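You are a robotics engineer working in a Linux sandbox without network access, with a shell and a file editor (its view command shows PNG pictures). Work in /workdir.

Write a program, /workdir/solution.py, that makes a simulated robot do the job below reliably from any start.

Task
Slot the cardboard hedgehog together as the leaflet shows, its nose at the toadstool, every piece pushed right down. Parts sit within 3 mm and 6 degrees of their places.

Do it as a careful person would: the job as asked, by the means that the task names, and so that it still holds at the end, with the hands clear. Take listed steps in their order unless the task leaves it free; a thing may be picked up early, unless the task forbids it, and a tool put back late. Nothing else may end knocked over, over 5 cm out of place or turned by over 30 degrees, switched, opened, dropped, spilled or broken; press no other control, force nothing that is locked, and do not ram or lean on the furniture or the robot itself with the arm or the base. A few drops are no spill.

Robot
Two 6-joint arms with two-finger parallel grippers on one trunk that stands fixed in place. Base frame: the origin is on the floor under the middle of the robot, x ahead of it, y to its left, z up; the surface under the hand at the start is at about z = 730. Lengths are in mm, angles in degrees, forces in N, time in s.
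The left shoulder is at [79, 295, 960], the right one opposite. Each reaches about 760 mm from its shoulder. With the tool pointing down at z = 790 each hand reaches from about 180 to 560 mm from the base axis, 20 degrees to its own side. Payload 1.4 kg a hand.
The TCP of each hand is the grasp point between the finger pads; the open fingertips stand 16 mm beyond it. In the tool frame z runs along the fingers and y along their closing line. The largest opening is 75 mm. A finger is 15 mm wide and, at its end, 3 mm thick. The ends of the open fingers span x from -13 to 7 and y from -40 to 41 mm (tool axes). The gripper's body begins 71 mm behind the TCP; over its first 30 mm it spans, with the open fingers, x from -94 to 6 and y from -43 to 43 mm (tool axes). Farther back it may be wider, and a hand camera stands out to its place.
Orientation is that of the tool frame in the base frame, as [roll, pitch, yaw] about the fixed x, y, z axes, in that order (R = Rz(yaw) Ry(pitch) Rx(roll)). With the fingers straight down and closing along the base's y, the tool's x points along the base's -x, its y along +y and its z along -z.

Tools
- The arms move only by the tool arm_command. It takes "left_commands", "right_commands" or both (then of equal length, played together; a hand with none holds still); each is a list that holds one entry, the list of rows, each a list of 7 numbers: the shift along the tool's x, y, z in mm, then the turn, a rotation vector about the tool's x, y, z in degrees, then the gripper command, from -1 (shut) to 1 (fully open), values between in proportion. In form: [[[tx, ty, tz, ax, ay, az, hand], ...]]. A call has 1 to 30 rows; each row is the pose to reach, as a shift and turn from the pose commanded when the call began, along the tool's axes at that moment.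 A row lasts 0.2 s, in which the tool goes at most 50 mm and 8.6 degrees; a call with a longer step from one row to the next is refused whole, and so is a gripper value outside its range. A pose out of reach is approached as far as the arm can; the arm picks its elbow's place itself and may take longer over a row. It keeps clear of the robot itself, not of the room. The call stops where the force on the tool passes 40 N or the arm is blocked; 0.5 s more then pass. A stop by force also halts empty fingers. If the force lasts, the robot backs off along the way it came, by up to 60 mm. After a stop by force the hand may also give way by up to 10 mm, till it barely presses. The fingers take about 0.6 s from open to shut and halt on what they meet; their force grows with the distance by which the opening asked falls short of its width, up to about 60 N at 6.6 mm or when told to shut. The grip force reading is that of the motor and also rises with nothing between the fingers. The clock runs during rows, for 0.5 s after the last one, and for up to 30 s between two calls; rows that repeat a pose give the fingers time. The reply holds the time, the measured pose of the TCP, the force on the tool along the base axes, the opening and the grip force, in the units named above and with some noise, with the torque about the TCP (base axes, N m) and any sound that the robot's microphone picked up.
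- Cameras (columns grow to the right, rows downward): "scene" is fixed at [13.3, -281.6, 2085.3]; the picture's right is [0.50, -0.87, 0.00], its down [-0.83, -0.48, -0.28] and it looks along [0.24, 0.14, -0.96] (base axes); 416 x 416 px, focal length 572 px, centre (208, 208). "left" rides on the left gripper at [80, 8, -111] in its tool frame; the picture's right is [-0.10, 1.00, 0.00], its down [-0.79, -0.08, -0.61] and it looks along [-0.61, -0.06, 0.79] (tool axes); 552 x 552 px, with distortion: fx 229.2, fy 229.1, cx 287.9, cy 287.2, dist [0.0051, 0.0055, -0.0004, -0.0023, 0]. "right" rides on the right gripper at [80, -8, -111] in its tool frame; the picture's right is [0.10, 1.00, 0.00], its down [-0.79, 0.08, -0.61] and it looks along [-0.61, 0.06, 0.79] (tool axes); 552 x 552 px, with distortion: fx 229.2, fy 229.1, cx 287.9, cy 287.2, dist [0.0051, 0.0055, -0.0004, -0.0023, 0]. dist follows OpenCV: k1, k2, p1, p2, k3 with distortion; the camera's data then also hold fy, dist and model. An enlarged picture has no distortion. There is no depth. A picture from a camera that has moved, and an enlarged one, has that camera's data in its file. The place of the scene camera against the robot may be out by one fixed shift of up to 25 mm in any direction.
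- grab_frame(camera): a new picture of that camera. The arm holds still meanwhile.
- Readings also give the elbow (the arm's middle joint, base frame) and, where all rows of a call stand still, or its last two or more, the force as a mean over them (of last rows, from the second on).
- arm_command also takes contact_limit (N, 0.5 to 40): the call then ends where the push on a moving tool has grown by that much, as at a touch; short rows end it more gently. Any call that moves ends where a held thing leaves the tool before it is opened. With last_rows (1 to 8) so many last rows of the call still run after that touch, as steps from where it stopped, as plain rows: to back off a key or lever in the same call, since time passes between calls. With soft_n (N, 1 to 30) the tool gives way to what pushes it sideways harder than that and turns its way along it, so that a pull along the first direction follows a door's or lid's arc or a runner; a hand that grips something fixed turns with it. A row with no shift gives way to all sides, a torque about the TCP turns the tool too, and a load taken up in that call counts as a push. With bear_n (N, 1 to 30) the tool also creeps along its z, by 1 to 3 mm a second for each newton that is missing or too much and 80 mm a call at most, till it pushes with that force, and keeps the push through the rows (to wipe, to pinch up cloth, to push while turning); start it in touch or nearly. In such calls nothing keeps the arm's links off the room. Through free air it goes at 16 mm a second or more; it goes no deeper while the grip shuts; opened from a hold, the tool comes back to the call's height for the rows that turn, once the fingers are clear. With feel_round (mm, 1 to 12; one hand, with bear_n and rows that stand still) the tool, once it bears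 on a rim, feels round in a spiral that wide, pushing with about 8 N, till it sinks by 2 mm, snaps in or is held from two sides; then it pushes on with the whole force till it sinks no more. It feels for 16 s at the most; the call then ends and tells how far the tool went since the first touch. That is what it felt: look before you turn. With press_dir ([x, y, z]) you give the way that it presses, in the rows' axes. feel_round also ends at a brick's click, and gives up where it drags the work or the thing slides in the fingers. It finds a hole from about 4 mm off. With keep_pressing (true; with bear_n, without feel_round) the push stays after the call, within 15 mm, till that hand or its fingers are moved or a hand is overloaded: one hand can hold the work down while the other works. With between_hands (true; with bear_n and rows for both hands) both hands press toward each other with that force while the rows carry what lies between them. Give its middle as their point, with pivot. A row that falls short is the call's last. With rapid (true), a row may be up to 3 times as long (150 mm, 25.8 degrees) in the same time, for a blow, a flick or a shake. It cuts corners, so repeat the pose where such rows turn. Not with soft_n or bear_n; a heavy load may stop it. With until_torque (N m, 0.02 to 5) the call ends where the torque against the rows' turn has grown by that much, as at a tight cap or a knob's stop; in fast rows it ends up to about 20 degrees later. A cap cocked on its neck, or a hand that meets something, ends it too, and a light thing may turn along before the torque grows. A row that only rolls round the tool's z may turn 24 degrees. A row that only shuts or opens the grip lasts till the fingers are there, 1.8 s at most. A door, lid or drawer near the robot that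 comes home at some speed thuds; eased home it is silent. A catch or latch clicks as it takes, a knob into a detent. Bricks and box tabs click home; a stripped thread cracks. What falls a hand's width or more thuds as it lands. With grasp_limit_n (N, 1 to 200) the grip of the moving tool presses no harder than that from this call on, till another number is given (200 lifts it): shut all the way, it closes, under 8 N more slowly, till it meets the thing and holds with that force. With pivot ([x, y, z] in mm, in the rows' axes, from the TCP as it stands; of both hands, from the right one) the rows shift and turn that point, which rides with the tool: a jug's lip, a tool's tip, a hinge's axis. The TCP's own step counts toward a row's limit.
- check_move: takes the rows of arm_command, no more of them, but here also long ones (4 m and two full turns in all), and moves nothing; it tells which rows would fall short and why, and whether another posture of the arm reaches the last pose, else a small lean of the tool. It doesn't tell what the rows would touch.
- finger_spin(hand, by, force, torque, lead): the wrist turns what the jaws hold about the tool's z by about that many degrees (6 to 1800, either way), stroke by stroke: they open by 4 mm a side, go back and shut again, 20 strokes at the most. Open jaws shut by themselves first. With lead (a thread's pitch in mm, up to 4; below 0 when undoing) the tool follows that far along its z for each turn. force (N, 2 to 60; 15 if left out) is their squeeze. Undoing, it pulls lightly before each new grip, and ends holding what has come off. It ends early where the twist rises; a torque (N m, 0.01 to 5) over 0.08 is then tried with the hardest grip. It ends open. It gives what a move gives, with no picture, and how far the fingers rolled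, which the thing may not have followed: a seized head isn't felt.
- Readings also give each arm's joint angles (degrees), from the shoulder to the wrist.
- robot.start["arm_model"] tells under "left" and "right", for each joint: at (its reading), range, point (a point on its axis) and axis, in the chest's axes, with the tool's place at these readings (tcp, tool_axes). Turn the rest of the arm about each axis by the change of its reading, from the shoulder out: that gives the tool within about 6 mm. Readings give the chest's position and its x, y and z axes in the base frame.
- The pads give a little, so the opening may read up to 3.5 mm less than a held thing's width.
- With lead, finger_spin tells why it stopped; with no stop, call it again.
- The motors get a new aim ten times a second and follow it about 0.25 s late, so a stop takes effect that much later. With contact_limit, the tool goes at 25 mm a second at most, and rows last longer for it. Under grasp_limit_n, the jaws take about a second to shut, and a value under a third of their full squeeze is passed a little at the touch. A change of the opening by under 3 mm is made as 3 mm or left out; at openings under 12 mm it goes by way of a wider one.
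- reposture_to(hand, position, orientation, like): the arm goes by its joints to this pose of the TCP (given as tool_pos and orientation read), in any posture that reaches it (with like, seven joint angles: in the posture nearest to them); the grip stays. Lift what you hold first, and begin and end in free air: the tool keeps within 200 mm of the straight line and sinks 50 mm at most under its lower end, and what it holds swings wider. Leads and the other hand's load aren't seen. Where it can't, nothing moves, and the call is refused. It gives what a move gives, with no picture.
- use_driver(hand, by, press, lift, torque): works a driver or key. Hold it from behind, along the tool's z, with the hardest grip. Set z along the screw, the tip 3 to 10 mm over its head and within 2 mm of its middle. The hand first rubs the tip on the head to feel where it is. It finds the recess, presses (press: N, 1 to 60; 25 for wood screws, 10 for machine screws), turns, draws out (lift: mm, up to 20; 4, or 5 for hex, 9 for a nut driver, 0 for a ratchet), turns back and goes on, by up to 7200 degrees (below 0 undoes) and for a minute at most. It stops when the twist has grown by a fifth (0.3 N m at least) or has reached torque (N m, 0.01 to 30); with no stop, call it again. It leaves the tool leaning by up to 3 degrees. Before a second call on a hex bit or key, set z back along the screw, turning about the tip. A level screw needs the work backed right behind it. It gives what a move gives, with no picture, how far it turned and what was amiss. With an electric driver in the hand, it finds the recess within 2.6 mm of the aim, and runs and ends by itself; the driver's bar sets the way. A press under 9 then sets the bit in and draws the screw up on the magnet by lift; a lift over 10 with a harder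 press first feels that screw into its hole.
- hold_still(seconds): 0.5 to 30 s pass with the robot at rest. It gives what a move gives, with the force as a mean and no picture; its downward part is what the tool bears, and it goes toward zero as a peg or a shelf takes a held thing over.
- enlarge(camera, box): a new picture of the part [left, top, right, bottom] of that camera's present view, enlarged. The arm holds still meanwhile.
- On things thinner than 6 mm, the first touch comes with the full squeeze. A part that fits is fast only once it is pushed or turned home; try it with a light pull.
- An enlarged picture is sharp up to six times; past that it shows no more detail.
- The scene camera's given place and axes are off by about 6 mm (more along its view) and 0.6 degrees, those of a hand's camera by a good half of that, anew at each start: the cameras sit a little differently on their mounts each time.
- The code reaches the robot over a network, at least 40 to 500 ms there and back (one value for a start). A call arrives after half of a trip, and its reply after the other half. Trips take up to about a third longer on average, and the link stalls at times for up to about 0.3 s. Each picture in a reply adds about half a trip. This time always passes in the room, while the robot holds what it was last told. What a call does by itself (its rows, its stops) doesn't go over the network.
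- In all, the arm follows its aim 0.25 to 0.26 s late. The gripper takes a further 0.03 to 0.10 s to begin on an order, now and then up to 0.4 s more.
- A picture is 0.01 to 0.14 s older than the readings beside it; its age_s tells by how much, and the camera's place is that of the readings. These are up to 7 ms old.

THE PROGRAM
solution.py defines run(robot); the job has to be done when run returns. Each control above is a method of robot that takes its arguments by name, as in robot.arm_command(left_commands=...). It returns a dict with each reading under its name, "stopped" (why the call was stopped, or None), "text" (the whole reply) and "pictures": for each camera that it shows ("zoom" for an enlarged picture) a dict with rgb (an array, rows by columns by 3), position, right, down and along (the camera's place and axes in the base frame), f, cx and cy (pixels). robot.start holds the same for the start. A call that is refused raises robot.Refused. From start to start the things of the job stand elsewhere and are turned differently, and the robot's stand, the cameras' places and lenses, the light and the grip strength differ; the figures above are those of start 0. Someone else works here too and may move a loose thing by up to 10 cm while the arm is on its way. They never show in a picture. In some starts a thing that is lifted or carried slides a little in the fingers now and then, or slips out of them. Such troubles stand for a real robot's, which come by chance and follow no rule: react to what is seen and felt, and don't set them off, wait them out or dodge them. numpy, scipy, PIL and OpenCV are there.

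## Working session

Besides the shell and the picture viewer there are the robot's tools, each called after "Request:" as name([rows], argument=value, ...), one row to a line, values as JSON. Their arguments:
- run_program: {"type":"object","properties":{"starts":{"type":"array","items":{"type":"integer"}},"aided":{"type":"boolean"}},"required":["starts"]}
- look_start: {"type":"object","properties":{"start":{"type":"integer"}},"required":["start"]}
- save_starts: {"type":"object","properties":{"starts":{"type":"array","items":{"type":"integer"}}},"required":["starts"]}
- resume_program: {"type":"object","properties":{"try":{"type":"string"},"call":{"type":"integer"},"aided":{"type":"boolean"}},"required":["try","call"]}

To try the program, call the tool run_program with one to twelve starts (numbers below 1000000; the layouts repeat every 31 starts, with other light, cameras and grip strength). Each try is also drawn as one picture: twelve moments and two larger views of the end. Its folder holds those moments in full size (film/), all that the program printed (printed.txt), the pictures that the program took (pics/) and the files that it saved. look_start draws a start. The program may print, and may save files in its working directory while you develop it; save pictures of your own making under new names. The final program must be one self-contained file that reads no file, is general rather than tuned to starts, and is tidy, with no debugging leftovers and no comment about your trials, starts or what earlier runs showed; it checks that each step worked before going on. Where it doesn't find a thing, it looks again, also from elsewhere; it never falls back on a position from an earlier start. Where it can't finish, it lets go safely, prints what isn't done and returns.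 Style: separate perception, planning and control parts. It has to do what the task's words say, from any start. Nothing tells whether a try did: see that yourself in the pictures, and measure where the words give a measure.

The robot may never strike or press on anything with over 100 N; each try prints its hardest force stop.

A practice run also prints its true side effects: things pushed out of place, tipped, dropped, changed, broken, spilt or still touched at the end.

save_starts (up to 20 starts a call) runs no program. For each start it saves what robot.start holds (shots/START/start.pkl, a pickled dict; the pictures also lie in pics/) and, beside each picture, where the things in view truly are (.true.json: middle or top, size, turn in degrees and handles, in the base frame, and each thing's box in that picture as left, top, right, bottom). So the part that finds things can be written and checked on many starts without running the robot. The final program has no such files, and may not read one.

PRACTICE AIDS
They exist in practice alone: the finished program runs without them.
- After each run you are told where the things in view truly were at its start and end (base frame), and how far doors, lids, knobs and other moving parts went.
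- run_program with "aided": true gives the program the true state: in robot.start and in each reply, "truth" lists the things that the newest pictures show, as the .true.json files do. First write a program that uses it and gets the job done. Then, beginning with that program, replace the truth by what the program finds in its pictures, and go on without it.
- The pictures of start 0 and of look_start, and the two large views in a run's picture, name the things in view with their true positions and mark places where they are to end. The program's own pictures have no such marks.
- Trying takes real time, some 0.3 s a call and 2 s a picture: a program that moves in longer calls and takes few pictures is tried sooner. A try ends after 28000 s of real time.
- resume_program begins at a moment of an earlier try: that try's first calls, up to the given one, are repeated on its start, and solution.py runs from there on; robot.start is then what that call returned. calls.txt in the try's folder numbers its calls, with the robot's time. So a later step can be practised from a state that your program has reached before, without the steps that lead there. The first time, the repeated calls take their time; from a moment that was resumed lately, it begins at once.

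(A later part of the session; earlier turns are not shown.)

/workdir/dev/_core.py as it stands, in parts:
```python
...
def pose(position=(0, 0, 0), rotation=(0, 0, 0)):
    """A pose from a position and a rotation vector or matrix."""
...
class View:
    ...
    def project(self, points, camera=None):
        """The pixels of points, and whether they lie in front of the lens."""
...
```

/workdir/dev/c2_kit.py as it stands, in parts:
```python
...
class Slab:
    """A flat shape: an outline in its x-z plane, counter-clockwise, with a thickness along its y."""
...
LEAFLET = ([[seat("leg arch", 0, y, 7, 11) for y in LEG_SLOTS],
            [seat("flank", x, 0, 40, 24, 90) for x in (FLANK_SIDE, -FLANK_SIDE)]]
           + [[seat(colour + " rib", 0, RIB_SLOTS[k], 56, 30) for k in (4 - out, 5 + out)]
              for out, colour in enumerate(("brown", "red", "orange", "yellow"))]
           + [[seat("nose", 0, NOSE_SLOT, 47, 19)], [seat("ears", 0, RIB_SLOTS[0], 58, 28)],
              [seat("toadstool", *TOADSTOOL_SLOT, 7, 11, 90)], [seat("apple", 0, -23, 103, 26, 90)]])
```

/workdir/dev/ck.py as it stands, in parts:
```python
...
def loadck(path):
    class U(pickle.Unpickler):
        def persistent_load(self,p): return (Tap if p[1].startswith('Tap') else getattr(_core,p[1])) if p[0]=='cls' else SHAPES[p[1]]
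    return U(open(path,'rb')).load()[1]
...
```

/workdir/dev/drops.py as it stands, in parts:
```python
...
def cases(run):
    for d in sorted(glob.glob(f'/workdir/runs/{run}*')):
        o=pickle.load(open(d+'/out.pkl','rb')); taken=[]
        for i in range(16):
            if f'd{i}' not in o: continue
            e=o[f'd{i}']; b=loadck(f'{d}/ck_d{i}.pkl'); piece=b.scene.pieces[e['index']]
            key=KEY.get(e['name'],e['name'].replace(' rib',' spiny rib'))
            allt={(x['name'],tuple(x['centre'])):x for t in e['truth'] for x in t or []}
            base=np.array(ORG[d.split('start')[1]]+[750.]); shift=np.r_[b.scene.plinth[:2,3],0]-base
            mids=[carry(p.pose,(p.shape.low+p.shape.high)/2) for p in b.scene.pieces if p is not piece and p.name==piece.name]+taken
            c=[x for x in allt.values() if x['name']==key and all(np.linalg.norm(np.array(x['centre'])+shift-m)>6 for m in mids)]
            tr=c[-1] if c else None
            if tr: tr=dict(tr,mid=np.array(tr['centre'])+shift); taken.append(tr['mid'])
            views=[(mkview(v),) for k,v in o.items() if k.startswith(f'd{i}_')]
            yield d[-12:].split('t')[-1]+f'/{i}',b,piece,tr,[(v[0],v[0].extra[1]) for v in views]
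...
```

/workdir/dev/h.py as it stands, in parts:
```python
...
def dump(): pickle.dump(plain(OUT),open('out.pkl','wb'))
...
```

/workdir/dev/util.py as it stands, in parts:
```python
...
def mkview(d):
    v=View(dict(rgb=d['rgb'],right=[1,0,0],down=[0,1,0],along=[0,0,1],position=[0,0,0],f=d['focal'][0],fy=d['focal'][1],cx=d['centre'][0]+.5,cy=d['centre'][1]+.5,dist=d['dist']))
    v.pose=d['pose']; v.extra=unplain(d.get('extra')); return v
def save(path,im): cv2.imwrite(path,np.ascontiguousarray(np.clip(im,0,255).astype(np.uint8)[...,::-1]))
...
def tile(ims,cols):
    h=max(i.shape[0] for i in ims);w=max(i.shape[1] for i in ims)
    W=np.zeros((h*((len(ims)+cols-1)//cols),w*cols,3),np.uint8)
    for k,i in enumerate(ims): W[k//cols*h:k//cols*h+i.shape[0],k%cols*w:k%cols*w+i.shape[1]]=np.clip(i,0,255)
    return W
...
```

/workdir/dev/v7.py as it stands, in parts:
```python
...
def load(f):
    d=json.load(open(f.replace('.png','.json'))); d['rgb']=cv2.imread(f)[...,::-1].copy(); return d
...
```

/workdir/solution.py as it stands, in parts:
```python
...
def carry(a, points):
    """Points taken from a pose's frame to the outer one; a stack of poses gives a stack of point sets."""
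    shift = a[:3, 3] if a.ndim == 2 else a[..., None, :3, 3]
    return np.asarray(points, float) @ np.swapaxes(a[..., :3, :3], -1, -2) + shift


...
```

```bash
cd /workdir; sed -n '151,240p' /tmp/o.txt | grep -v ^took; echo; grep -v "^     J" runs/049_start582283/log.txt | tac | sed '/^DROP/q' | tac | grep -vE "^(left|right) look \[|^strays" | sed -e 's/array//g' -e 's/  */ /g' | cut -c1-190 | head -30
```

```text
DROP at row 4 of 19 [ 21. -311. 167.]
MISHAP dropped on purpose
seek brown rib 18 0.77 [ 34.5 -310.4 -0.2 0.1 0.4 179.7] [-0.01 -1. 0. ]
===== brown rib right 20.7 (([ 7., -0., 59.]), ([-0.5 , 0. , -0.87]))
RECOVERED brown rib
===== red rib left 15.5 (([13., -0., 44.]), ([-0.77, 0. , -0.64]))
DROP at row 13 of 17 [-19. 26. 157.]
MISHAP dropped on purpose
seek red rib 13 0.21 [ 63.6 -60.1 120.4 84. -123.7 36.2] [-0.94 0.33 -0.12]
seek red rib 33 0.27 [ 41.8 59.1 67.4 -123.1 72.2 13.4] [-0.84 -0.34 -0.43]
seek red rib 53 0.24 [ 46.3 62.5 63.7 -123.2 64.6 18.8] [-0.8 -0.4 -0.45]
seek red rib 72 0.26 [ 48.5 62. 62.3 -124.9 64. 21.3] [-0.8 -0.42 -0.42]
survey 10 9 [('apple', [-139, -311, 180]), ('yellow rib', [-138, -221, 0]), ('orange rib', [27, -221, -180]), 
===== red rib right 20.9 (([ 0., -0., 49.]), ([-0.57, 0. , -0.82]))
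RECOVERED red rib
MISHAP no red rib stands on the mat
MISHAP no red rib stands on the mat
MISHAP no red rib stands on the mat
MISHAP no red rib stands on the mat
MISHAP no red rib stands on the mat
## runs/049_start789646
DROP at row 5 of 13 [ -64. -183. 138.]
MISHAP dropped on purpose
seek yellow rib 18 0.76 [ -81.8 -198.6 -0.3 0.2 0.3 179.6] [-0.01 -1. 0. ]
seek yellow rib 34 0.79 [ -81.7 -198.5 -0.1 0. 0.1 179.6] [-0.01 -1. 0. ]
===== yellow rib right 21.2 (([-8., 0., 35.]), ([-0.34, 0. , -0.94]))
RECOVERED yellow rib
===== nose right 20.8 (([-6., 0., 22.]), ([-0.71, 0. , -0.71]))
DROP at row 15 of 25 [ 21. 79. 180.]
MISHAP dropped on purpose
seek nose 20 0.31 [ -34.3 -61. 62.8 -38.9 -88.2 -101.7] [ 0.77 -0.07 0.63]
seek nose 39 0.25 [ -9. 6. 124.5 154.5 21.2 -64.6] [ 0.3 -0.95 0.08]
seek nose 59 0.27 [ -8.3 27.4 101.4 112.1 26.8 112.2] [-0. -0.89 0.45]
seek nose 79 0.25 [ -7.3 27.4 99.6 110.3 26.7 113. ] [-0.02 -0.89 0.46]
survey 10 4 [('apple', [-139, -311, 180]), ('nose', [-143, 175, 180]), ('ears', [26, 265, 180]), ('toadstool',
===== nose left 20.9 (([-6., 0., 22.]), ([-0.71, 0. , -0.71]))
MISHAP the fingers missed the nose
seek nose 17 0.36 [-134.5 175.5 -7.2 0.1 0.4 -180. ] [ 0. -1. -0.]
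seek nose 34 0.35 [-133.5 176.1 -7.1 -0.1 2.1 -179.8] [ 0. -1. -0.02]
seek nose 52 0.37 [-132.6 174.5 -7.7 0.3 -3.1 -179.8] [ 0. -1. 0.03]
seek nose 69 0.3 [-131.4 171.5 -8.4 -2.7 11.3 178.9] [-0.01 -0.99 0.13]
===== nose left 20.9 (([-6., 0., 22.]), ([-0.71, 0. , -0.71]))
MISHAP the fingers missed the nose
seek nose 16 0.33 [-134.3 175.3 -7. -0.5 -0.2 179.7] [-0.01 -1. -0. ]
seek nose 33 0.4 [-134. 175.5 -7.1 0.1 -0.4 179.9] [-0. -1. -0.]
seek nose 51 0.4 [-133.8 174.9 -7.7 -0.2 2.2 179.8] [-0. -1. 0.02]
seek nose 68 0.37 [-133.3 172.8 -8.1 -3. 7.8 179.4] [-0.01 -1. 0.09]
===== nose left 20.9 (([-6., 0., 22.]), ([-0.71, 0. , -0.71]))
MISHAP the fingers missed the nose
seek nose 16 0.32 [-134. 174.6 -7.2 -0.5 2. 179.6] [-0.01 -1. 0.02]
seek nose 33 0.38 [-133.5 175.4 -7.2 -0.3 -0.2 -179.8] [ 0. -1. 0.]
seek nose 51 0.35 [-133. 175.3 -7.5 -0.1 -0.6 -179.9] [ 0. -1. 0.01]
seek nose 68 0.4 [-132.3 174.9 -7.9 -1.1 2.3 180. ] [-0. -1. 0.03]
===== nose left 20.9 (([-6., 0., 22.]), ([-0.71, 0. , -0.71]))
MISHAP the fingers missed the nose
## runs/049_start979659
DROP at row 3 of 12 [ 34. -221. 147.]
MISHAP dropped on purpose
seek orange rib 19 0.81 [ 31.8 -220.3 -0.7 -0.2 0.3 -0.2] [ 0. 1. -0.]
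===== orange rib right 22.3 (([ 1., 0., 40.]), ([ 0.17, 0. , -0.98]))
RECOVERED orange rib
===== yellow rib left 21.2 (([-6., 0., 33.]), ([-0.57, 0. , -0.82]))
DROP at row 10 of 13 [ 8. 61. 149.]
MISHAP dropped on purpose
seek yellow rib 19 0.22 [ -9.6 -27.2 47.9 -31. -32.4 86.4] [-0.76 -0. -0.65]
seek yellow rib 39 0.17 [ -7.1 -20.6 44.7 -28.9 -35.6 89.5] [-0.75 -0.03 -0.66]
seek yellow rib 59 0.23 [-10. -22.5 46.5 -29.8 -31.1 87. ] [-0.78 -0.01 -0.63]
seek yellow rib 79 0.2 [-10.4 -22.6 46.9 -30.5 -29.6 86.5] [-0.78 -0.01 -0.62]
survey 10 5 [('apple', [-140, -310, -180]), ('yellow rib', [-139, -220, -180]), ('nose', [26, -175, -180]), ('
===== yellow rib right 7.5 (([ 1., -0., 32.]), ([-0.09, 0. , -1. ]))
RECOVERED yellow rib
MISHAP no yellow rib stands on the mat
MISHAP no yellow rib stands on the mat
MISHAP no yellow rib stands on the mat
MISHAP no yellow rib stands on the mat
MISHAP no yellow rib stands on the mat

DROP at row 6 of 13 [ 25. 146. 149.]
MISHAP dropped on purpose
seek yellow rib 19 0.84 [ 34.1 164.3 1.8 0.2 -68.4 166.4] [-0. -0.71 -0.7 ]
seek yellow rib 38 0.84 [ 34.2 164.4 1.4 44.6 0.3 -0.2] [0. 0.71 0.7 ]
CK s5 call 792
===== yellow rib None -inf None
handover ('left', (12.2), 35, (17.5), (8.3), (25.0), (12.0), ([24., 41., 84., 17., 35., 18.]), ([29., 20., 92., 45., 77., 32.]))
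measure yellow rib [ 0. -1. 0.4 0.2 -0.2 0.2] [0.92] []
took [-1.2 -1.5 -0.9 -0. 0.3 0. ] 35.4 [-1.0, 0.2, -0.2]
 again [((0), (26), (1.0), (0.78)), ((0), (26), (1.0), (0.78))]
left look UNSOUND 6.9
 again [((0), (24), (1.0), (0.7)), ((0), (24), (1.0), (0.7))]
left look UNSOUND 6.9
measure yellow rib [0.8 3. 2.3 1.6 0.3 1.3] [0.43 0.34] [([0.7, 0.6, 3.0], [0.48, 0.08]), ([1.0, 4.0, 2.0], [0.31, 0.24])]
 again [((43), (499), (0.58), (0.91)), ((36), (503), (0.38), (0.91)), ((53), (503), (1.0), (0.91))]
 again [((39), (506), (0.54), (0.91)), ((34), (505), (0.38), (0.91)), ((51), (506), (1.0), (0.91))]
took [-0.1 1. -0.8 0.2 0.4 0.1] 4.3 [-0.2, 1.1, 0.6]
post left [-29. 213. 281.] [ 0.17 -0.66 -0.73] [ 2. 17. 78. 73. 50. -72.]
 at [ 1.5 0.1 48.5 0.1 0.3 0.3] [1.0, 1.1, 1.3]
measure yellow rib [-0.2 -0.1 -3.1 -0.4 -0.8 -0.1] [0.77 0.75] []
 glided [ 0. 0.6 34. ] [-0.8 1.1 34. 0.1 0.1 -0. ] [-0.7, 0.1, 1.8]
 glided [ 0. 0.6 34. ] [-0.1 0.5 34. -0.1 -0.1 0.1] [-0.8, 0.2, 0.4]
 at [ 0.4 0.5 33.8 -0.1 -0.1 0.1] [-0.8, 0.2, 0.4]
 glided [ 0. 0.6 27. ] [-0.4 -0.2 28.4 -0. 0.1 -0.1] [-0.4, 0.7, 0.5]
 glided [ 0. 0.6 20.8] [-1.4 -0.4 20.2 0.1 0.1 -0.1] [0.6, -0.2, 0.4]
 glided [ 0. 0.6 14.5] [-0.1 0.6 14. 0.2 -0.1 -0.1] [-0.1, 0.1, 0.5]
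 glided [0. 0.6 8.2] [-0.1 0.2 9.2 -0.1 0.1 0.1] [-2.3, -3.7, -0.5]
 glided [0. 0.6 2. ] [-0. 0.9 3.2 0.1 -0. -0.1] [0.7, -0.4, 1.1]
 at [ 0.9 -0. 2.7 0.1 -0.1 -0.1] [0.7, -0.4, 1.1]
measure yellow rib [-0.2 -0.5 2.3 1.1 0.9 0.6] [0.04 0.18] [([-0.4, -0.6, 4.9], [0.04, 0.1])]
```

View /workdir/runs/049_start582283/film.png

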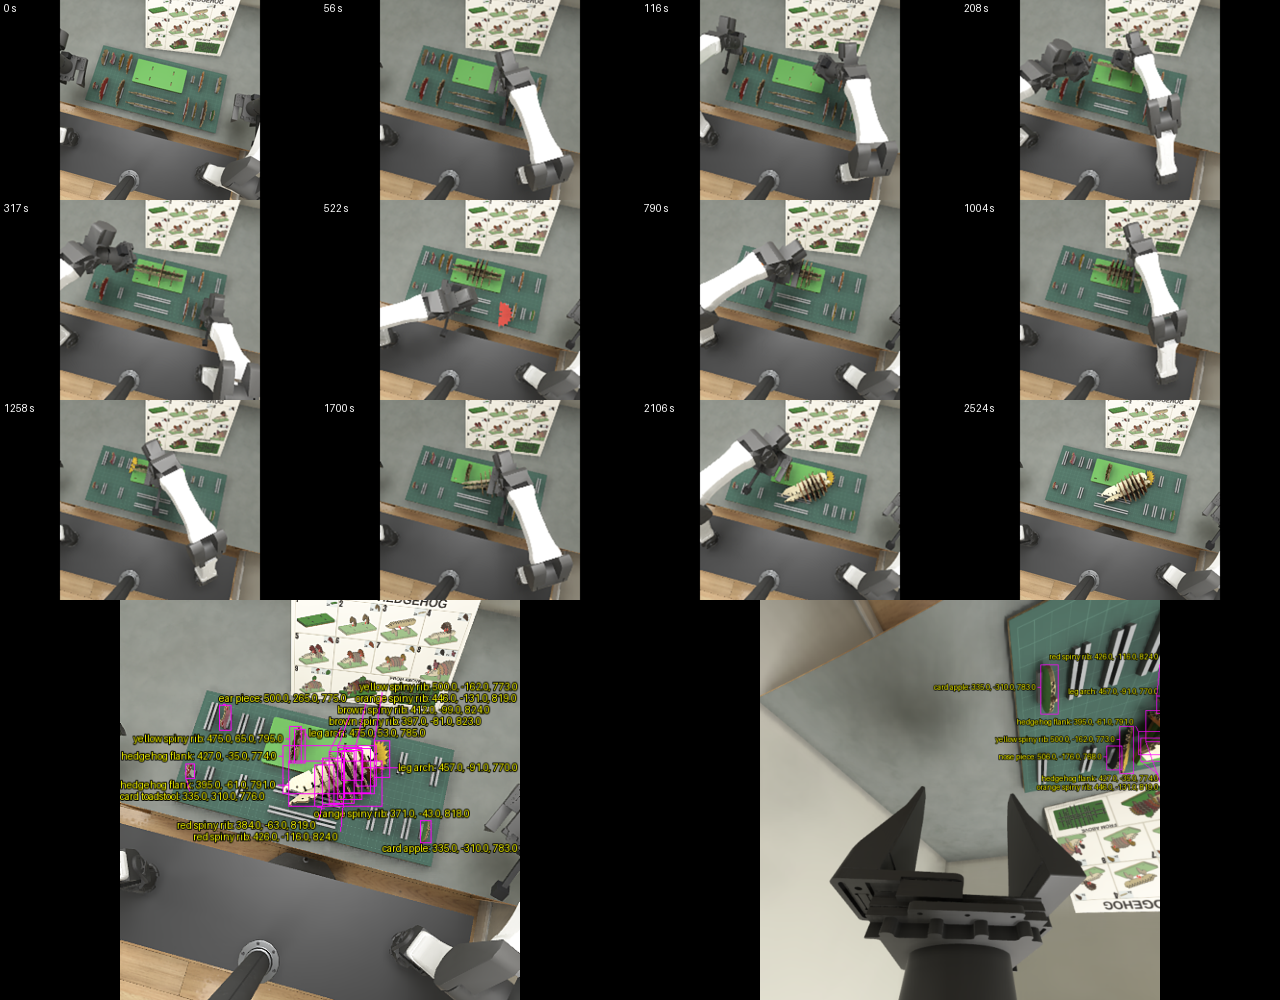

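```bash
cd /workdir; tac runs/049_start582283/log.txt | sed '/^CK s5/q' | tac | sed -e 's/array//g' -e 's/  */ /g' | cut -c1-170 | head -36; ls runs/049_start582283/pics | wc -l; ls runs/049_start582283/pics | sed -n '1,3p'; sed -n '793,822p' runs/049_start582283/calls.txt | cut -c1-80
```

```text
CK s5 call 792
===== yellow rib None -inf None
handover ('left', (12.2), 35, (17.5), (8.3), (25.0), (12.0), ([24., 41., 84., 17., 35., 18.]), ([29., 20., 92., 45., 77., 32.]))
 J l 24 [ 4.6 56.9 53.9 67.9 50.7 -58.8] [ 0.1 0.2 0. -0.1 -0.3 -0.4] [0. 0. 0.]
left look [-0.5 0.1 -0.7 0.3 0. 0.1] doubt 7.2 2.2 134 271 1.0 0.75 [10.1 9.9 -0.1]
measure yellow rib [ 0. -1. 0.4 0.2 -0.2 0.2] [0.92] []
 J l 7 [ 9. 59.4 59.5 56. 51.1 -53.5] [ 0.2 -0.1 0.6 -0.6 -0. 0.4] [1. 0. 1.]
left look [ 0.3 0.2 0. -0. 0.1 -0. ] doubt 3.5 0.1 121 152 1.0 0.73 [10.2 10. -0.1]
 J l 5 [ 10.1 60.1 60.3 53.6 51.1 -52.1] [ 0.1 -0. 0.7 -0.7 0.1 0.4] [-1. 0. 1.]
 J l 8 [ 10. 59.9 61.2 52.6 51.1 -51.4] [ 0.2 0.1 -0.2 0.2 0.2 -0.2] [-1. 0. -0.]
left look [-0.2 -0.5 0.3 0.1 -0. -0. ] doubt 3.2 0.3 94 125 1.0 0.78 [10.2 10. -0.1]
took [-1.2 -1.5 -0.9 -0. 0.3 0. ] 35.4 [-1.0, 0.2, -0.2]
 J l 8 [ 10. 58.1 57.7 58.6 51.1 -51.4] [ 0.1 -1.2 0.7 -0.5 0.1 0.2] [ 0. 0. -2.]
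 J l 22 [23.5 40.6 84.8 16. 34.7 18.9] [ 0.1 0.3 0.1 0. -0.2 0. ] [-0. 0. 0.]
 again [((0), (26), (1.0), (0.78)), ((0), (26), (1.0), (0.78))]
left look UNSOUND 6.9
 J r 19 [26.7 13.4 85.4 58.4 76.4 30.3] [ 0.2 0.2 -0.2 0.2 -0.1 0.1] [-2. -1. -0.]
 again [((0), (24), (1.0), (0.7)), ((0), (24), (1.0), (0.7))]
left look UNSOUND 6.9
right look [-3.5 -1.5 -0.7 0. -0.4 0.3] doubt 6.7 2.3 58 336 1.0 0.88 [10.2 9.9 -0.1]
measure yellow rib [0.8 3. 2.3 1.6 0.3 1.3] [0.43 0.34] [([0.7, 0.6, 3.0], [0.48, 0.08]), ([1.0, 4.0, 2.0], [0.31, 0.24])]
 J r 7 [27.7 19. 90.2 47.8 74.7 32.3] [ 0. 0.3 0.1 -0.4 -0.1 -0.1] [-1. 1. 1.]
 again [((43), (499), (0.58), (0.91)), ((36), (503), (0.38), (0.91)), ((53), (503), (1.0), (0.91))]
right look [ 0.9 2.1 0.2 -0.4 0.1 0.1] doubt 3.7 1.1 43 499 0.58 0.91 [10. 9.7 0. ]
 J r 5 [27.7 19.7 92.1 44.7 74.5 32.3] [ 0. 0.4 -0. -0.2 -0.1 0. ] [ 0. -0. 0.]
 J r 8 [27.7 19.7 92.2 44.5 74.2 32.4] [ 0.1 0.4 -0.1 -0. 0.1 0. ] [-0. 1. 1.]
 again [((39), (506), (0.54), (0.91)), ((34), (505), (0.38), (0.91)), ((51), (506), (1.0), (0.91))]
right look [ 0.8 0.7 0.1 -0. 0.3 0.1] doubt 3.2 1.1 39 506 0.54 0.91 [9.9 9.4 0.1]
took [-0.1 1. -0.8 0.2 0.4 0.1] 4.3 [-0.2, 1.1, 0.6]
 J l 5 [23.5 40.7 84.9 15.8 34.7 19.1] [ 0.1 0.2 0. 0.3 -0.2 -0.2] [ 0. -0. 1.]
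 J l 11 [16.3 35.8 84.7 31.2 30.8 7.7] [-0.4 -0.5 -0. 0.1 -0.7 -0.5] [-0. -1. -0.]
 J l 17 [ 2. 16.8 77.6 73. 50. -72.4] [-0.4 -0.6 0.6 -0.3 0.1 -0.2] [ 0. 0. -1.]
post left [-29. 213. 281.] [ 0.17 -0.66 -0.73] [ 2. 17. 78. 73. 50. -72.]
left look [ 1.5 0.8 0.6 -0.2 0.3 0. ] doubt 5.4 1.4 99 68 1.0 0.47 [10.1 8.8 0.1]
 J r 20 [ 52.2 36.1 86.1 20.4 126.2 41.7] [ 0.3 0.4 0.3 -0.2 0.4 0.2] [1. 1. 1.]
left look [-1.2 -0.9 0.2 0. -0.3 -0.2] doubt 3.0 1.2 99 208 1.0 0.77 [9.8 7.4 0. ]
1338
000_left.json
000_left.png
000_right.json
793 1359.2 s arm_command
794 1359.3 s grab_frame
795 1359.6 s enlarge
796 1361.8 s arm_command
797 1362.0 s grab_frame
798 1363.7 s arm_command
799 1366.2 s arm_command
800 1366.2 s grab_frame
801 1368.6 s arm_command
802 1374.0 s arm_command
803 1374.1 s grab_frame
804 1378.9 s arm_command
805 1379.0 s grab_frame
806 1379.5 s grab_frame
807 1379.8 s enlarge
808 1380.0 s enlarge
809 1382.7 s arm_command
810 1382.8 s grab_frame
811 1384.9 s arm_command
812 1387.3 s arm_command
813 1387.4 s grab_frame
814 1389.7 s arm_command
815 1392.5 s arm_command
816 1396.6 s arm_command
817 1396.8 s grab_frame
818 1401.6 s arm_command
819 1401.7 s enlarge
820 1401.9 s grab_frame
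821 1402.1 s enlarge
822 1402.3 s enlarge
```

```bash
cd /workdir; ls runs/049_start582283/pics | grep png | tail -3; python3 - <<'EOF'
import glob,cv2,numpy as np,re
d='/workdir/runs/049_start582283'
calls=[l.split() for l in open(d+'/calls.txt') if l[0].isdigit()]
pc=[int(c[0]) for c in calls if c[3] in('grab_frame','enlarge')]
fs=sorted(glob.glob(d+'/pics/*.png'),key=lambda f:int(f.split('/')[-1].split('_')[0]))
print(len(pc),len(fs),fs[:5],fs[-1])
EOF
```

```text
994_zoom.png
998_left.png
999_zoom.png
666 669 ['/workdir/runs/049_start582283/pics/000_scene.png', '/workdir/runs/049_start582283/pics/000_left.png', '/workdir/runs/049_start582283/pics/000_right.png', '/workdir/runs/049_start582283/pics/005_left.png', '/workdir/runs/049_start582283/pics/006_left.png'] /workdir/runs/049_start582283/pics/1531_right.png
```

```bash
cd /workdir; python3 - <<'EOF'
import glob,cv2,numpy as np,re
d='/workdir/runs/049_start582283'
calls=[l.split() for l in open(d+'/calls.txt') if l[0].isdigit()]
pc=[int(c[0]) for c in calls if c[3] in('grab_frame','enlarge')]
fs=sorted(glob.glob(d+'/pics/*.png'),key=lambda f:int(f.split('/')[-1].split('_')[0]))[3:]
m=dict(zip(pc,fs))
ims=[]
for c in (794,800,803,806,810,813,817,820):
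    im=cv2.resize(cv2.imread(m[c]),(320,320)); cv2.putText(im,str(c)+m[c][-10:-4],(5,18),0,.6,(0,255,255),2); ims.append(im)
cv2.imwrite('a.png',np.vstack([np.hstack(ims[:4]),np.hstack(ims[4:])]))
EOF
```

```text
(no output)
```

View /workdir/a.png

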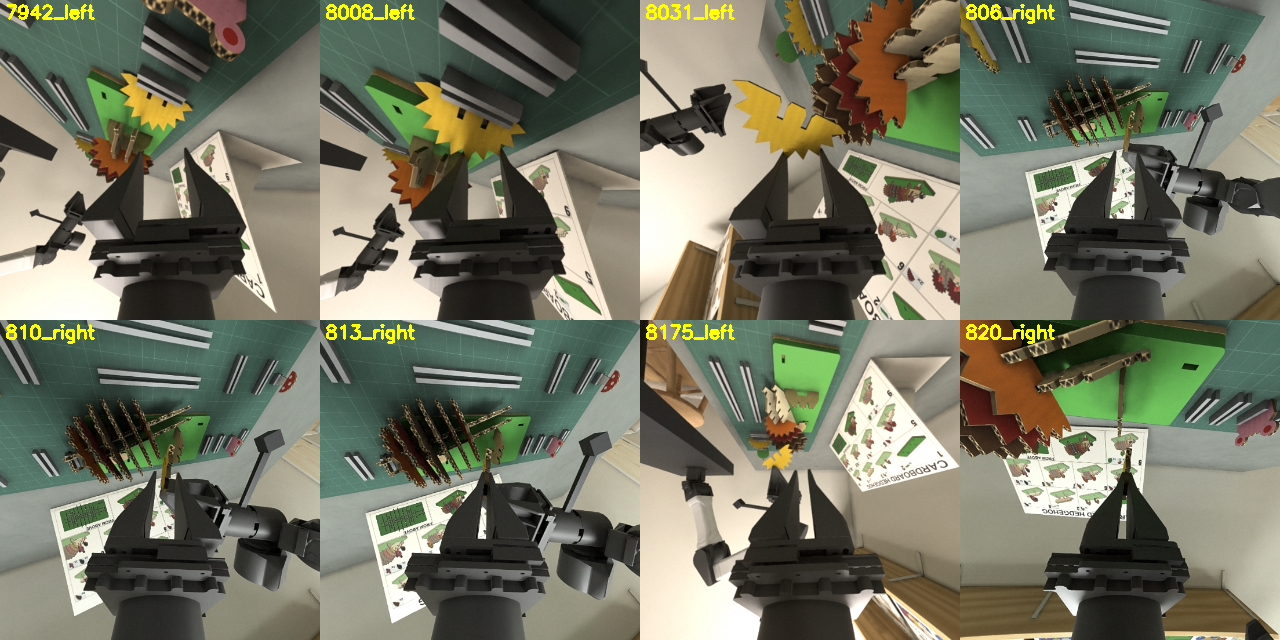

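```bash
cd /workdir; cp final_v3.py solution.py
cd dev; cat stray.py; cat util.py | head -40; python3 - <<'EOF'
from drops import *
res={}
for f in ('0123','4567'): res.update(pickle.load(open(f'stray{f}.pkl','rb')))
for tag,b,piece,tr,sights in cases('046'):
    p=res.get(tag); m=carry(p,(piece.shape.low+piece.shape.high)/2) if p is not None else None
    print(tag,piece.name,tr and (tr['mid'].round().tolist(),tr['yaw'],tr['tilt']), tr and m is not None and np.linalg.norm(m-tr['mid']).round())
EOF
```

```text
from drops import *
import time, multiprocessing as mp; cv2.setNumThreads(0)
MAT = np.array([(-206, -336), (86, 336)])

def strangeness(view, blockers, plinth):
    eye, points = view.pose[:3, 3], lattice(*MAT, 2, 0)
    flat, colours = points.reshape(-1, 3), view.colours(points.reshape(-1, 3))
    on_top = carry(inverse(plinth), flat + (eye - flat) * PLINTH_TOP / eye[2])
    on_plinth = (np.abs(on_top) < PLINTH.high - (3, 3, -1)).all(1)
    telling = colours.any(1) & (on_plinth | unblocked(eye, flat, [(PLINTH, plinth)], 2.5))
    telling[telling] = unblocked(eye, flat[telling], blockers, 2.5)
    bare = np.where(on_plinth, is_plinth(colours), is_mat(colours))
    return np.pad(np.float32(telling * (1 - 2.5 * bare)).reshape(points.shape[:2]), 1)

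def find_stray(shape, sights, plinth, known):
    t=time.time()
    maps = [(view.pose[:3, 3].astype(np.float32), strangeness(view, known + hands, plinth)) for view, hands in sights]
    t1=time.time()
    def evidence(points):
        points = points.astype(np.float32)
        return [read_at(image, ((eye[:2] + (points[..., :2] - eye[:2]) * (eye[2] / (eye[2] - points[..., 2:]))) - np.float32(MAT[0] - 2)) / 2) for eye, image in maps]
    random = np.random.default_rng(0)
    body = shape.face_points(np.sqrt(len(shape.face_points(1, 0)) / 70), 0.5)
    middle = body.mean(0)
    def scores(centres, turns):
        turns = turns.as_matrix()
        points = (body - middle) @ np.swapaxes(turns, 1, 2) + centres[:, None]
        rays = np.array([eye for eye, _ in maps])[:, None] - centres
        slants = np.abs((rays * turns[..., 1]).sum(-1)) / np.linalg.norm(rays, axis=-1)
        return (np.mean(evidence(points), -1) * (slants + 0.15)).sum(0) - 0.2 * np.maximum(-points[..., 2].min(1), 0)
    cells = np.concatenate([lattice(*MAT, 5, z) for z in range(2, 150, 5)]).reshape(-1, 3)
    weight = np.maximum(np.sum(evidence(cells), 0), 0).astype(float) ** 2
    centres = cells[random.choice(len(cells), 10000, p=weight / weight.sum())]
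    turns = Rotation.random(len(centres), random)
    best = np.argsort(-scores(centres, turns))[:100]
    centres, turns = centres[best], turns[best]
    size = np.linalg.norm(body - middle, axis=1).mean()
    for reach in np.geomspace(12, 0.7, 24):
        parent = np.repeat(np.arange(len(centres)), 30)
        steps = random.normal(0, reach, (len(parent), 6)) * (np.arange(len(parent)) % 30 > 0)[:, None] * (random.random((len(parent), 6)) < 0.5)
        centres, turns = centres[parent] + steps[:, :3], turns[parent] * Rotation.from_rotvec(steps[:, 3:] / size)
        s = scores(centres, turns).reshape(-1, 30)
        best = s.argmax(1) + 30 * np.arange(len(s))
        centres, turns = centres[best], turns[best]
    s = s.max(1); order = np.argsort(-s)
    places = [pose(centres[k], turns[k].as_matrix()) @ pose(-middle) for k in order]
    return places, s[order], (round(t1-t,1), round(time.time()-t1,1))
def apart(shape,a,b):
    r=shape.rim_points(10)
    return np.abs(shape.distance(carry(inverse(b)@a,r))+shape.half).mean()
def one(group):
  extra=[]; out=[]
  for tag,b,piece,tr,sights in group:
    known=b.scene.on_mat(but=piece)+extra
    places,s,tm=find_stray(piece.shape,sights,b.scene.plinth,known)
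    sh=piece.shape; mid=(sh.low+sh.high)/2
    full=[(v,known+h+[(PLINTH,b.scene.plinth)]) for v,h in sights]
    pick=[]
    for k,p in enumerate(places):
        if len(pick)<5 and all(apart(sh,p,places[j])>3.5 for j in pick): pick.append(k)
    t=time.time()
    fits=[locate_piece(sh,full,places[k],[2,2,2,3,3,3]) for k in pick]
    q3=[np.sort(f[1])[-4:].mean() for f in fits]
    p=places[0]; q,shares=fits[int(np.argmax(q3))]
    tilt=lambda p:round(np.degrees(np.arccos(np.clip(p[2,2],-1,1))))
    print(tag,piece.name,s[pick].round(1),np.round(q3,2),(carry(p,mid)-tr['mid']).round(),(carry(q,mid)-tr['mid']).round(),'tilt',tr['tilt'],tilt(p),tilt(q),tm,round(time.time()-t),flush=True)
    extra.append((sh,q)); out.append((tag,q))
  return out
if __name__=='__main__':
  res={}
  for k in sys.argv[1]: res.update(one(cases('046_start'+sorted(ORG)[int(k)])))
  pickle.dump(res,open(f'stray{sys.argv[1]}.pkl','wb'))
import glob, pickle, sys, os, json
import numpy as np, cv2
np.set_printoptions(suppress=True,linewidth=170)
src=''.join(open(f).read() for f in sorted(glob.glob('/workdir/dev/c[0-9]_*.py')))
open('/workdir/dev/_core.py','w').write(src)
sys.path.insert(0,'/workdir/dev')
from _core import *
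def unplain(o):
    if isinstance(o,(tuple,list)):
        if len(o)==3 and isinstance(o[0],str) and o[0]=='slab': return Slab(o[1],o[2])
        return [unplain(v) for v in o]
    return o
def LOG(*a): pass
import _core; _core.LOG=LOG
def mkview(d):
    v=View(dict(rgb=d['rgb'],right=[1,0,0],down=[0,1,0],along=[0,0,1],position=[0,0,0],f=d['focal'][0],fy=d['focal'][1],cx=d['centre'][0]+.5,cy=d['centre'][1]+.5,dist=d['dist']))
    v.pose=d['pose']; v.extra=unplain(d.get('extra')); return v
def save(path,im): cv2.imwrite(path,np.ascontiguousarray(np.clip(im,0,255).astype(np.uint8)[...,::-1]))
def rect(v,T,u0,u1,v0,v1,res,axes=(0,2),off=0,gain=1.5,du=10):
    a,b=np.meshgrid(u0+(np.arange(int((u1-u0)/res))+.5)*res,v1-(np.arange(int((v1-v0)/res))+.5)*res)
    X=np.full(a.shape+(3,),float(off)); X[...,axes[0]]=a; X[...,axes[1]]=b
    px,ok=v.project(carry(T,X)); px[~ok]=-10
    im=cv2.remap(v.rgb,px.astype(np.float32),None,cv2.INTER_CUBIC)
    im=np.ascontiguousarray((255*np.clip(im/255,0,1)**(1/gain)).astype(np.uint8))
    if du:
      for u in range(-400,400,du):
        x=int(round((u-u0)/res-.5))
        if 0<=x<im.shape[1]: im[::4,x]=(0,255,255); cv2.putText(im,str(u),(x+2,10),0,0.33,(255,255,255))
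        y=int(round((v1-u)/res-.5))
        if 0<=y<im.shape[0]: im[y,::4]=(0,255,255); cv2.putText(im,str(u),(0,y-2),0,0.33,(255,255,255))
    return im
def tile(ims,cols):
    h=max(i.shape[0] for i in ims);w=max(i.shape[1] for i in ims)
    W=np.zeros((h*((len(ims)+cols-1)//cols),w*cols,3),np.uint8)
    for k,i in enumerate(ims): W[k//cols*h:k//cols*h+i.shape[0],k%cols*w:k%cols*w+i.shape[1]]=np.clip(i,0,255)
    return W
def lastrun(k=1): return sorted(glob.glob('/workdir/runs/*/'))[-k]
def draw(v,slab,T,scale=1,gamma=.6,seen=None,r=None):
    im=cv2.resize((255*(v.rgb/255)**gamma).astype(np.uint8),None,fx=scale,fy=scale,interpolation=cv2.INTER_CUBIC)
    P=lambda q:tuple((((q+.5)*scale-.5)*16).round().astype(int))
198427/0 nose ([93.0, 80.0, 21.0], -100.0, 126) 199.0
198427/1 ears ([50.0, 115.0, 47.0], -90.0, 83) 13.0
198427/2 toadstool ([-69.0, 286.0, 2.0], -77.0, 90) 1.0
198427/3 apple ([-13.0, -183.0, 33.0], 52.0, 0) 1.0
232512/0 flank ([-93.0, 8.0, 11.0], -90.0, 112) 1.0
232512/1 flank ([-150.0, 1.0, 23.0], -90.0, 0) 3.0
232512/2 brown rib ([0.0, 18.0, 56.0], -90.0, 0) 2.0
232512/3 brown rib ([-133.0, -265.0, 38.0], -90.0, 0) 3.0
303769/0 brown rib ([-51.0, -57.0, 43.0], 151.0, 112) 1.0
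303769/1 red rib ([-129.0, 251.0, 35.0], -90.0, 0) 1.0
303769/2 red rib ([-28.0, -84.0, 105.0], -92.0, 32) 12.0
303769/3 orange rib ([36.0, 171.0, 45.0], -90.0, 0) 306.0
475515/0 yellow rib ([-35.0, -159.0, 27.0], -90.0, 0) 1.0
475515/1 nose ([14.0, 124.0, 75.0], -90.0, 0) 3.0
475515/2 ears ([34.0, 265.0, 25.0], -90.0, 0) 2.0
475515/3 toadstool ([-123.0, 303.0, 40.0], -6.0, 0) 3.0
60130/0 orange rib ([37.0, -220.0, 31.0], -90.0, 0) 3.0
60130/1 yellow rib ([16.0, 110.0, 76.0], 90.0, 126) 331.0
60130/2 yellow rib ([-51.0, -172.0, 32.0], -90.0, 8) 1.0
60130/3 nose ([129.0, -56.0, 0.0], -93.0, 137) 225.0
67461/0 red rib ([-153.0, 232.0, 10.0], 90.0, 103) 1.0
67461/1 red rib ([-104.0, -145.0, 35.0], -90.0, 0) 0.0
67461/2 orange rib ([-155.0, 79.0, 37.0], -90.0, 159) 1.0
67461/3 orange rib ([7.0, -156.0, 31.0], -90.0, 0) 1.0
750810/0 brown rib ([-23.0, -33.0, 111.0], -94.0, 44) 3.0
750810/1 red rib ([-151.0, 265.0, 35.0], -90.0, 0) 1.0
750810/2 red rib ([-164.0, -22.0, 16.0], -10.0, 90) 1.0
750810/3 orange rib ([29.0, 114.0, 77.0], -96.0, 43) 7.0
966330/0 leg arch ([10.0, -97.0, 20.0], 90.0, 90) 1.0
966330/1 flank ([6.0, 4.0, 77.0], -90.0, 16) 29.0
966330/2 flank ([-138.0, 2.0, 11.0], -90.0, 68) 1.0
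966330/3 brown rib ([-98.0, 146.0, 38.0], -89.0, 0) 1.0
```

```bash
cd /workdir/dev; cat > mkcases.py <<'EOF'
from drops import *
import gzip
res={}
for f in ('0123','4567'): res.update(pickle.load(open(f'stray{f}.pkl','rb')))
def pack(v): return dict(rgb=v.rgb.astype(np.uint8),pose=v.pose,focal=v.focal,centre=v.centre,dist=v.distortion)
def sl(l): return [(s.outline,s.half*2,p) for s,p in l]
os.makedirs('cases',exist_ok=True)
extra={}
for tag,b,piece,tr,sights in cases('046'):
    k=tag.split('/')[0]; ex=extra.setdefault(k,[])
    pieces=[(p.name,p.pose) for p in b.scene.pieces if p is not piece]+ex
    pickle.dump(dict(name=piece.name,mid=tr['mid'],tilt=tr['tilt'],plinth=b.scene.plinth,pieces=pieces,holders=sl(b.scene.holders),home=piece.pose,
        views=[(pack(v),sl(h)) for v,h in sights]),open('cases/'+tag.replace('/','_')+'.pkl','wb'))
    m=carry(res[tag],(piece.shape.low+piece.shape.high)/2)
    if np.linalg.norm(m-tr['mid'])<15: ex.append((piece.name,res[tag]))
# run 049: first survey after a failed seek
todo=[s for step in LEAFLET for s in step]
for st,name,nseat,mid,org in (('71132','red rib',6,(608,-69,767),(524,-99)),('979659','yellow rib',10,(429,31,848),(425,-50)),('789646','nose',12,(677,-32,747),(525,-99)),('340209','yellow rib',10,None,(425,-99))):
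    d=f'/workdir/runs/049_start{st}'; o=pickle.load(open(d+'/out.pkl','rb'))
    ks=[k for k in o if k.startswith('ov_')]; n=[int(k[3:]) for k in ks]
    first=[i for i in range(1,len(n)) if n[i]!=n[i-1]+1][0]
    vs=[mkview(o[k]) for k in ks[first:first+10]]; plinth=vs[0].extra[0]
    b=loadck(d+'/ck_s1.pkl')
    rest=[(p.name,p.pose) for p in b.scene.pieces if not p.seated and not p.astray]
    need=[s.name for s in todo[nseat+1:]]
    rest=[(n_,p) for n_,p in rest if n_ in need and (n_!=name or p[1,3]<0)]
    pieces=[(s.name,plinth@s.pose) for s in todo[:nseat]]+rest
    m=np.array(mid or (org[0],org[1]+57,850))-np.r_[org,750]+plinth[:3,3]
    print(st,len(pieces),m)
    pickle.dump(dict(name=name,mid=m,tilt=0,plinth=plinth,pieces=pieces,holders=sl(b.scene.holders),home=pose((25,220,0)),views=[(pack(v),sl(v.extra[1])) for v in vs]),open(f'cases/{st}_x.pkl','wb'))
EOF
python3 mkcases.py; cat > cs.py <<'EOF'
from util import *
def case(tag):
    c=pickle.load(open(f'/workdir/dev/cases/{tag}.pkl','rb'))
    un=lambda l:[(Slab(o,t),p) for o,t,p in l]
    c['holders']=un(c['holders']); c['sights']=[(mkview(v),un(h)) for v,h in c.pop('views')]
    return c
TAGS=sorted(f.split('/')[-1][:-4] for f in glob.glob('/workdir/dev/cases/*.pkl'))
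if __name__=='__main__':
  ims=[]
  for tag in sys.argv[1:]:
    c=case(tag)
    for k in (1,3,8):
        v=c['sights'][k][0]; px,ok=v.project(c['mid'][None]); h=int(229*85/np.linalg.norm(v.pose[:3,3]-c['mid']))
        im=cv2.getRectSubPix(v.rgb.astype(np.uint8),(2*h,2*h),tuple(map(float,px[0])))
        im=cv2.resize((255*(im/255)**.7).astype(np.uint8),(200,200),interpolation=cv2.INTER_CUBIC)
        cv2.putText(im,f"{tag} {c['name']}",(2,12),0,0.4,(255,255,0)); ims.append(im)
  save('/workdir/a.png',tile(ims,6))
EOF
python3 cs.py 198427_0 198427_1 303769_2 303769_3 60130_1 60130_3 750810_3 966330_1 71132_x 979659_x 789646_x 340209_x
```

```text
71132 15 [92.97036593 30.80467433 17.        ]
979659 15 [13.94427557 81.25264695 98.        ]
789646 15 [161.38885233  67.71249133  -3.        ]
340209 15 [  9.90161152  57.41933196 100.        ]
```

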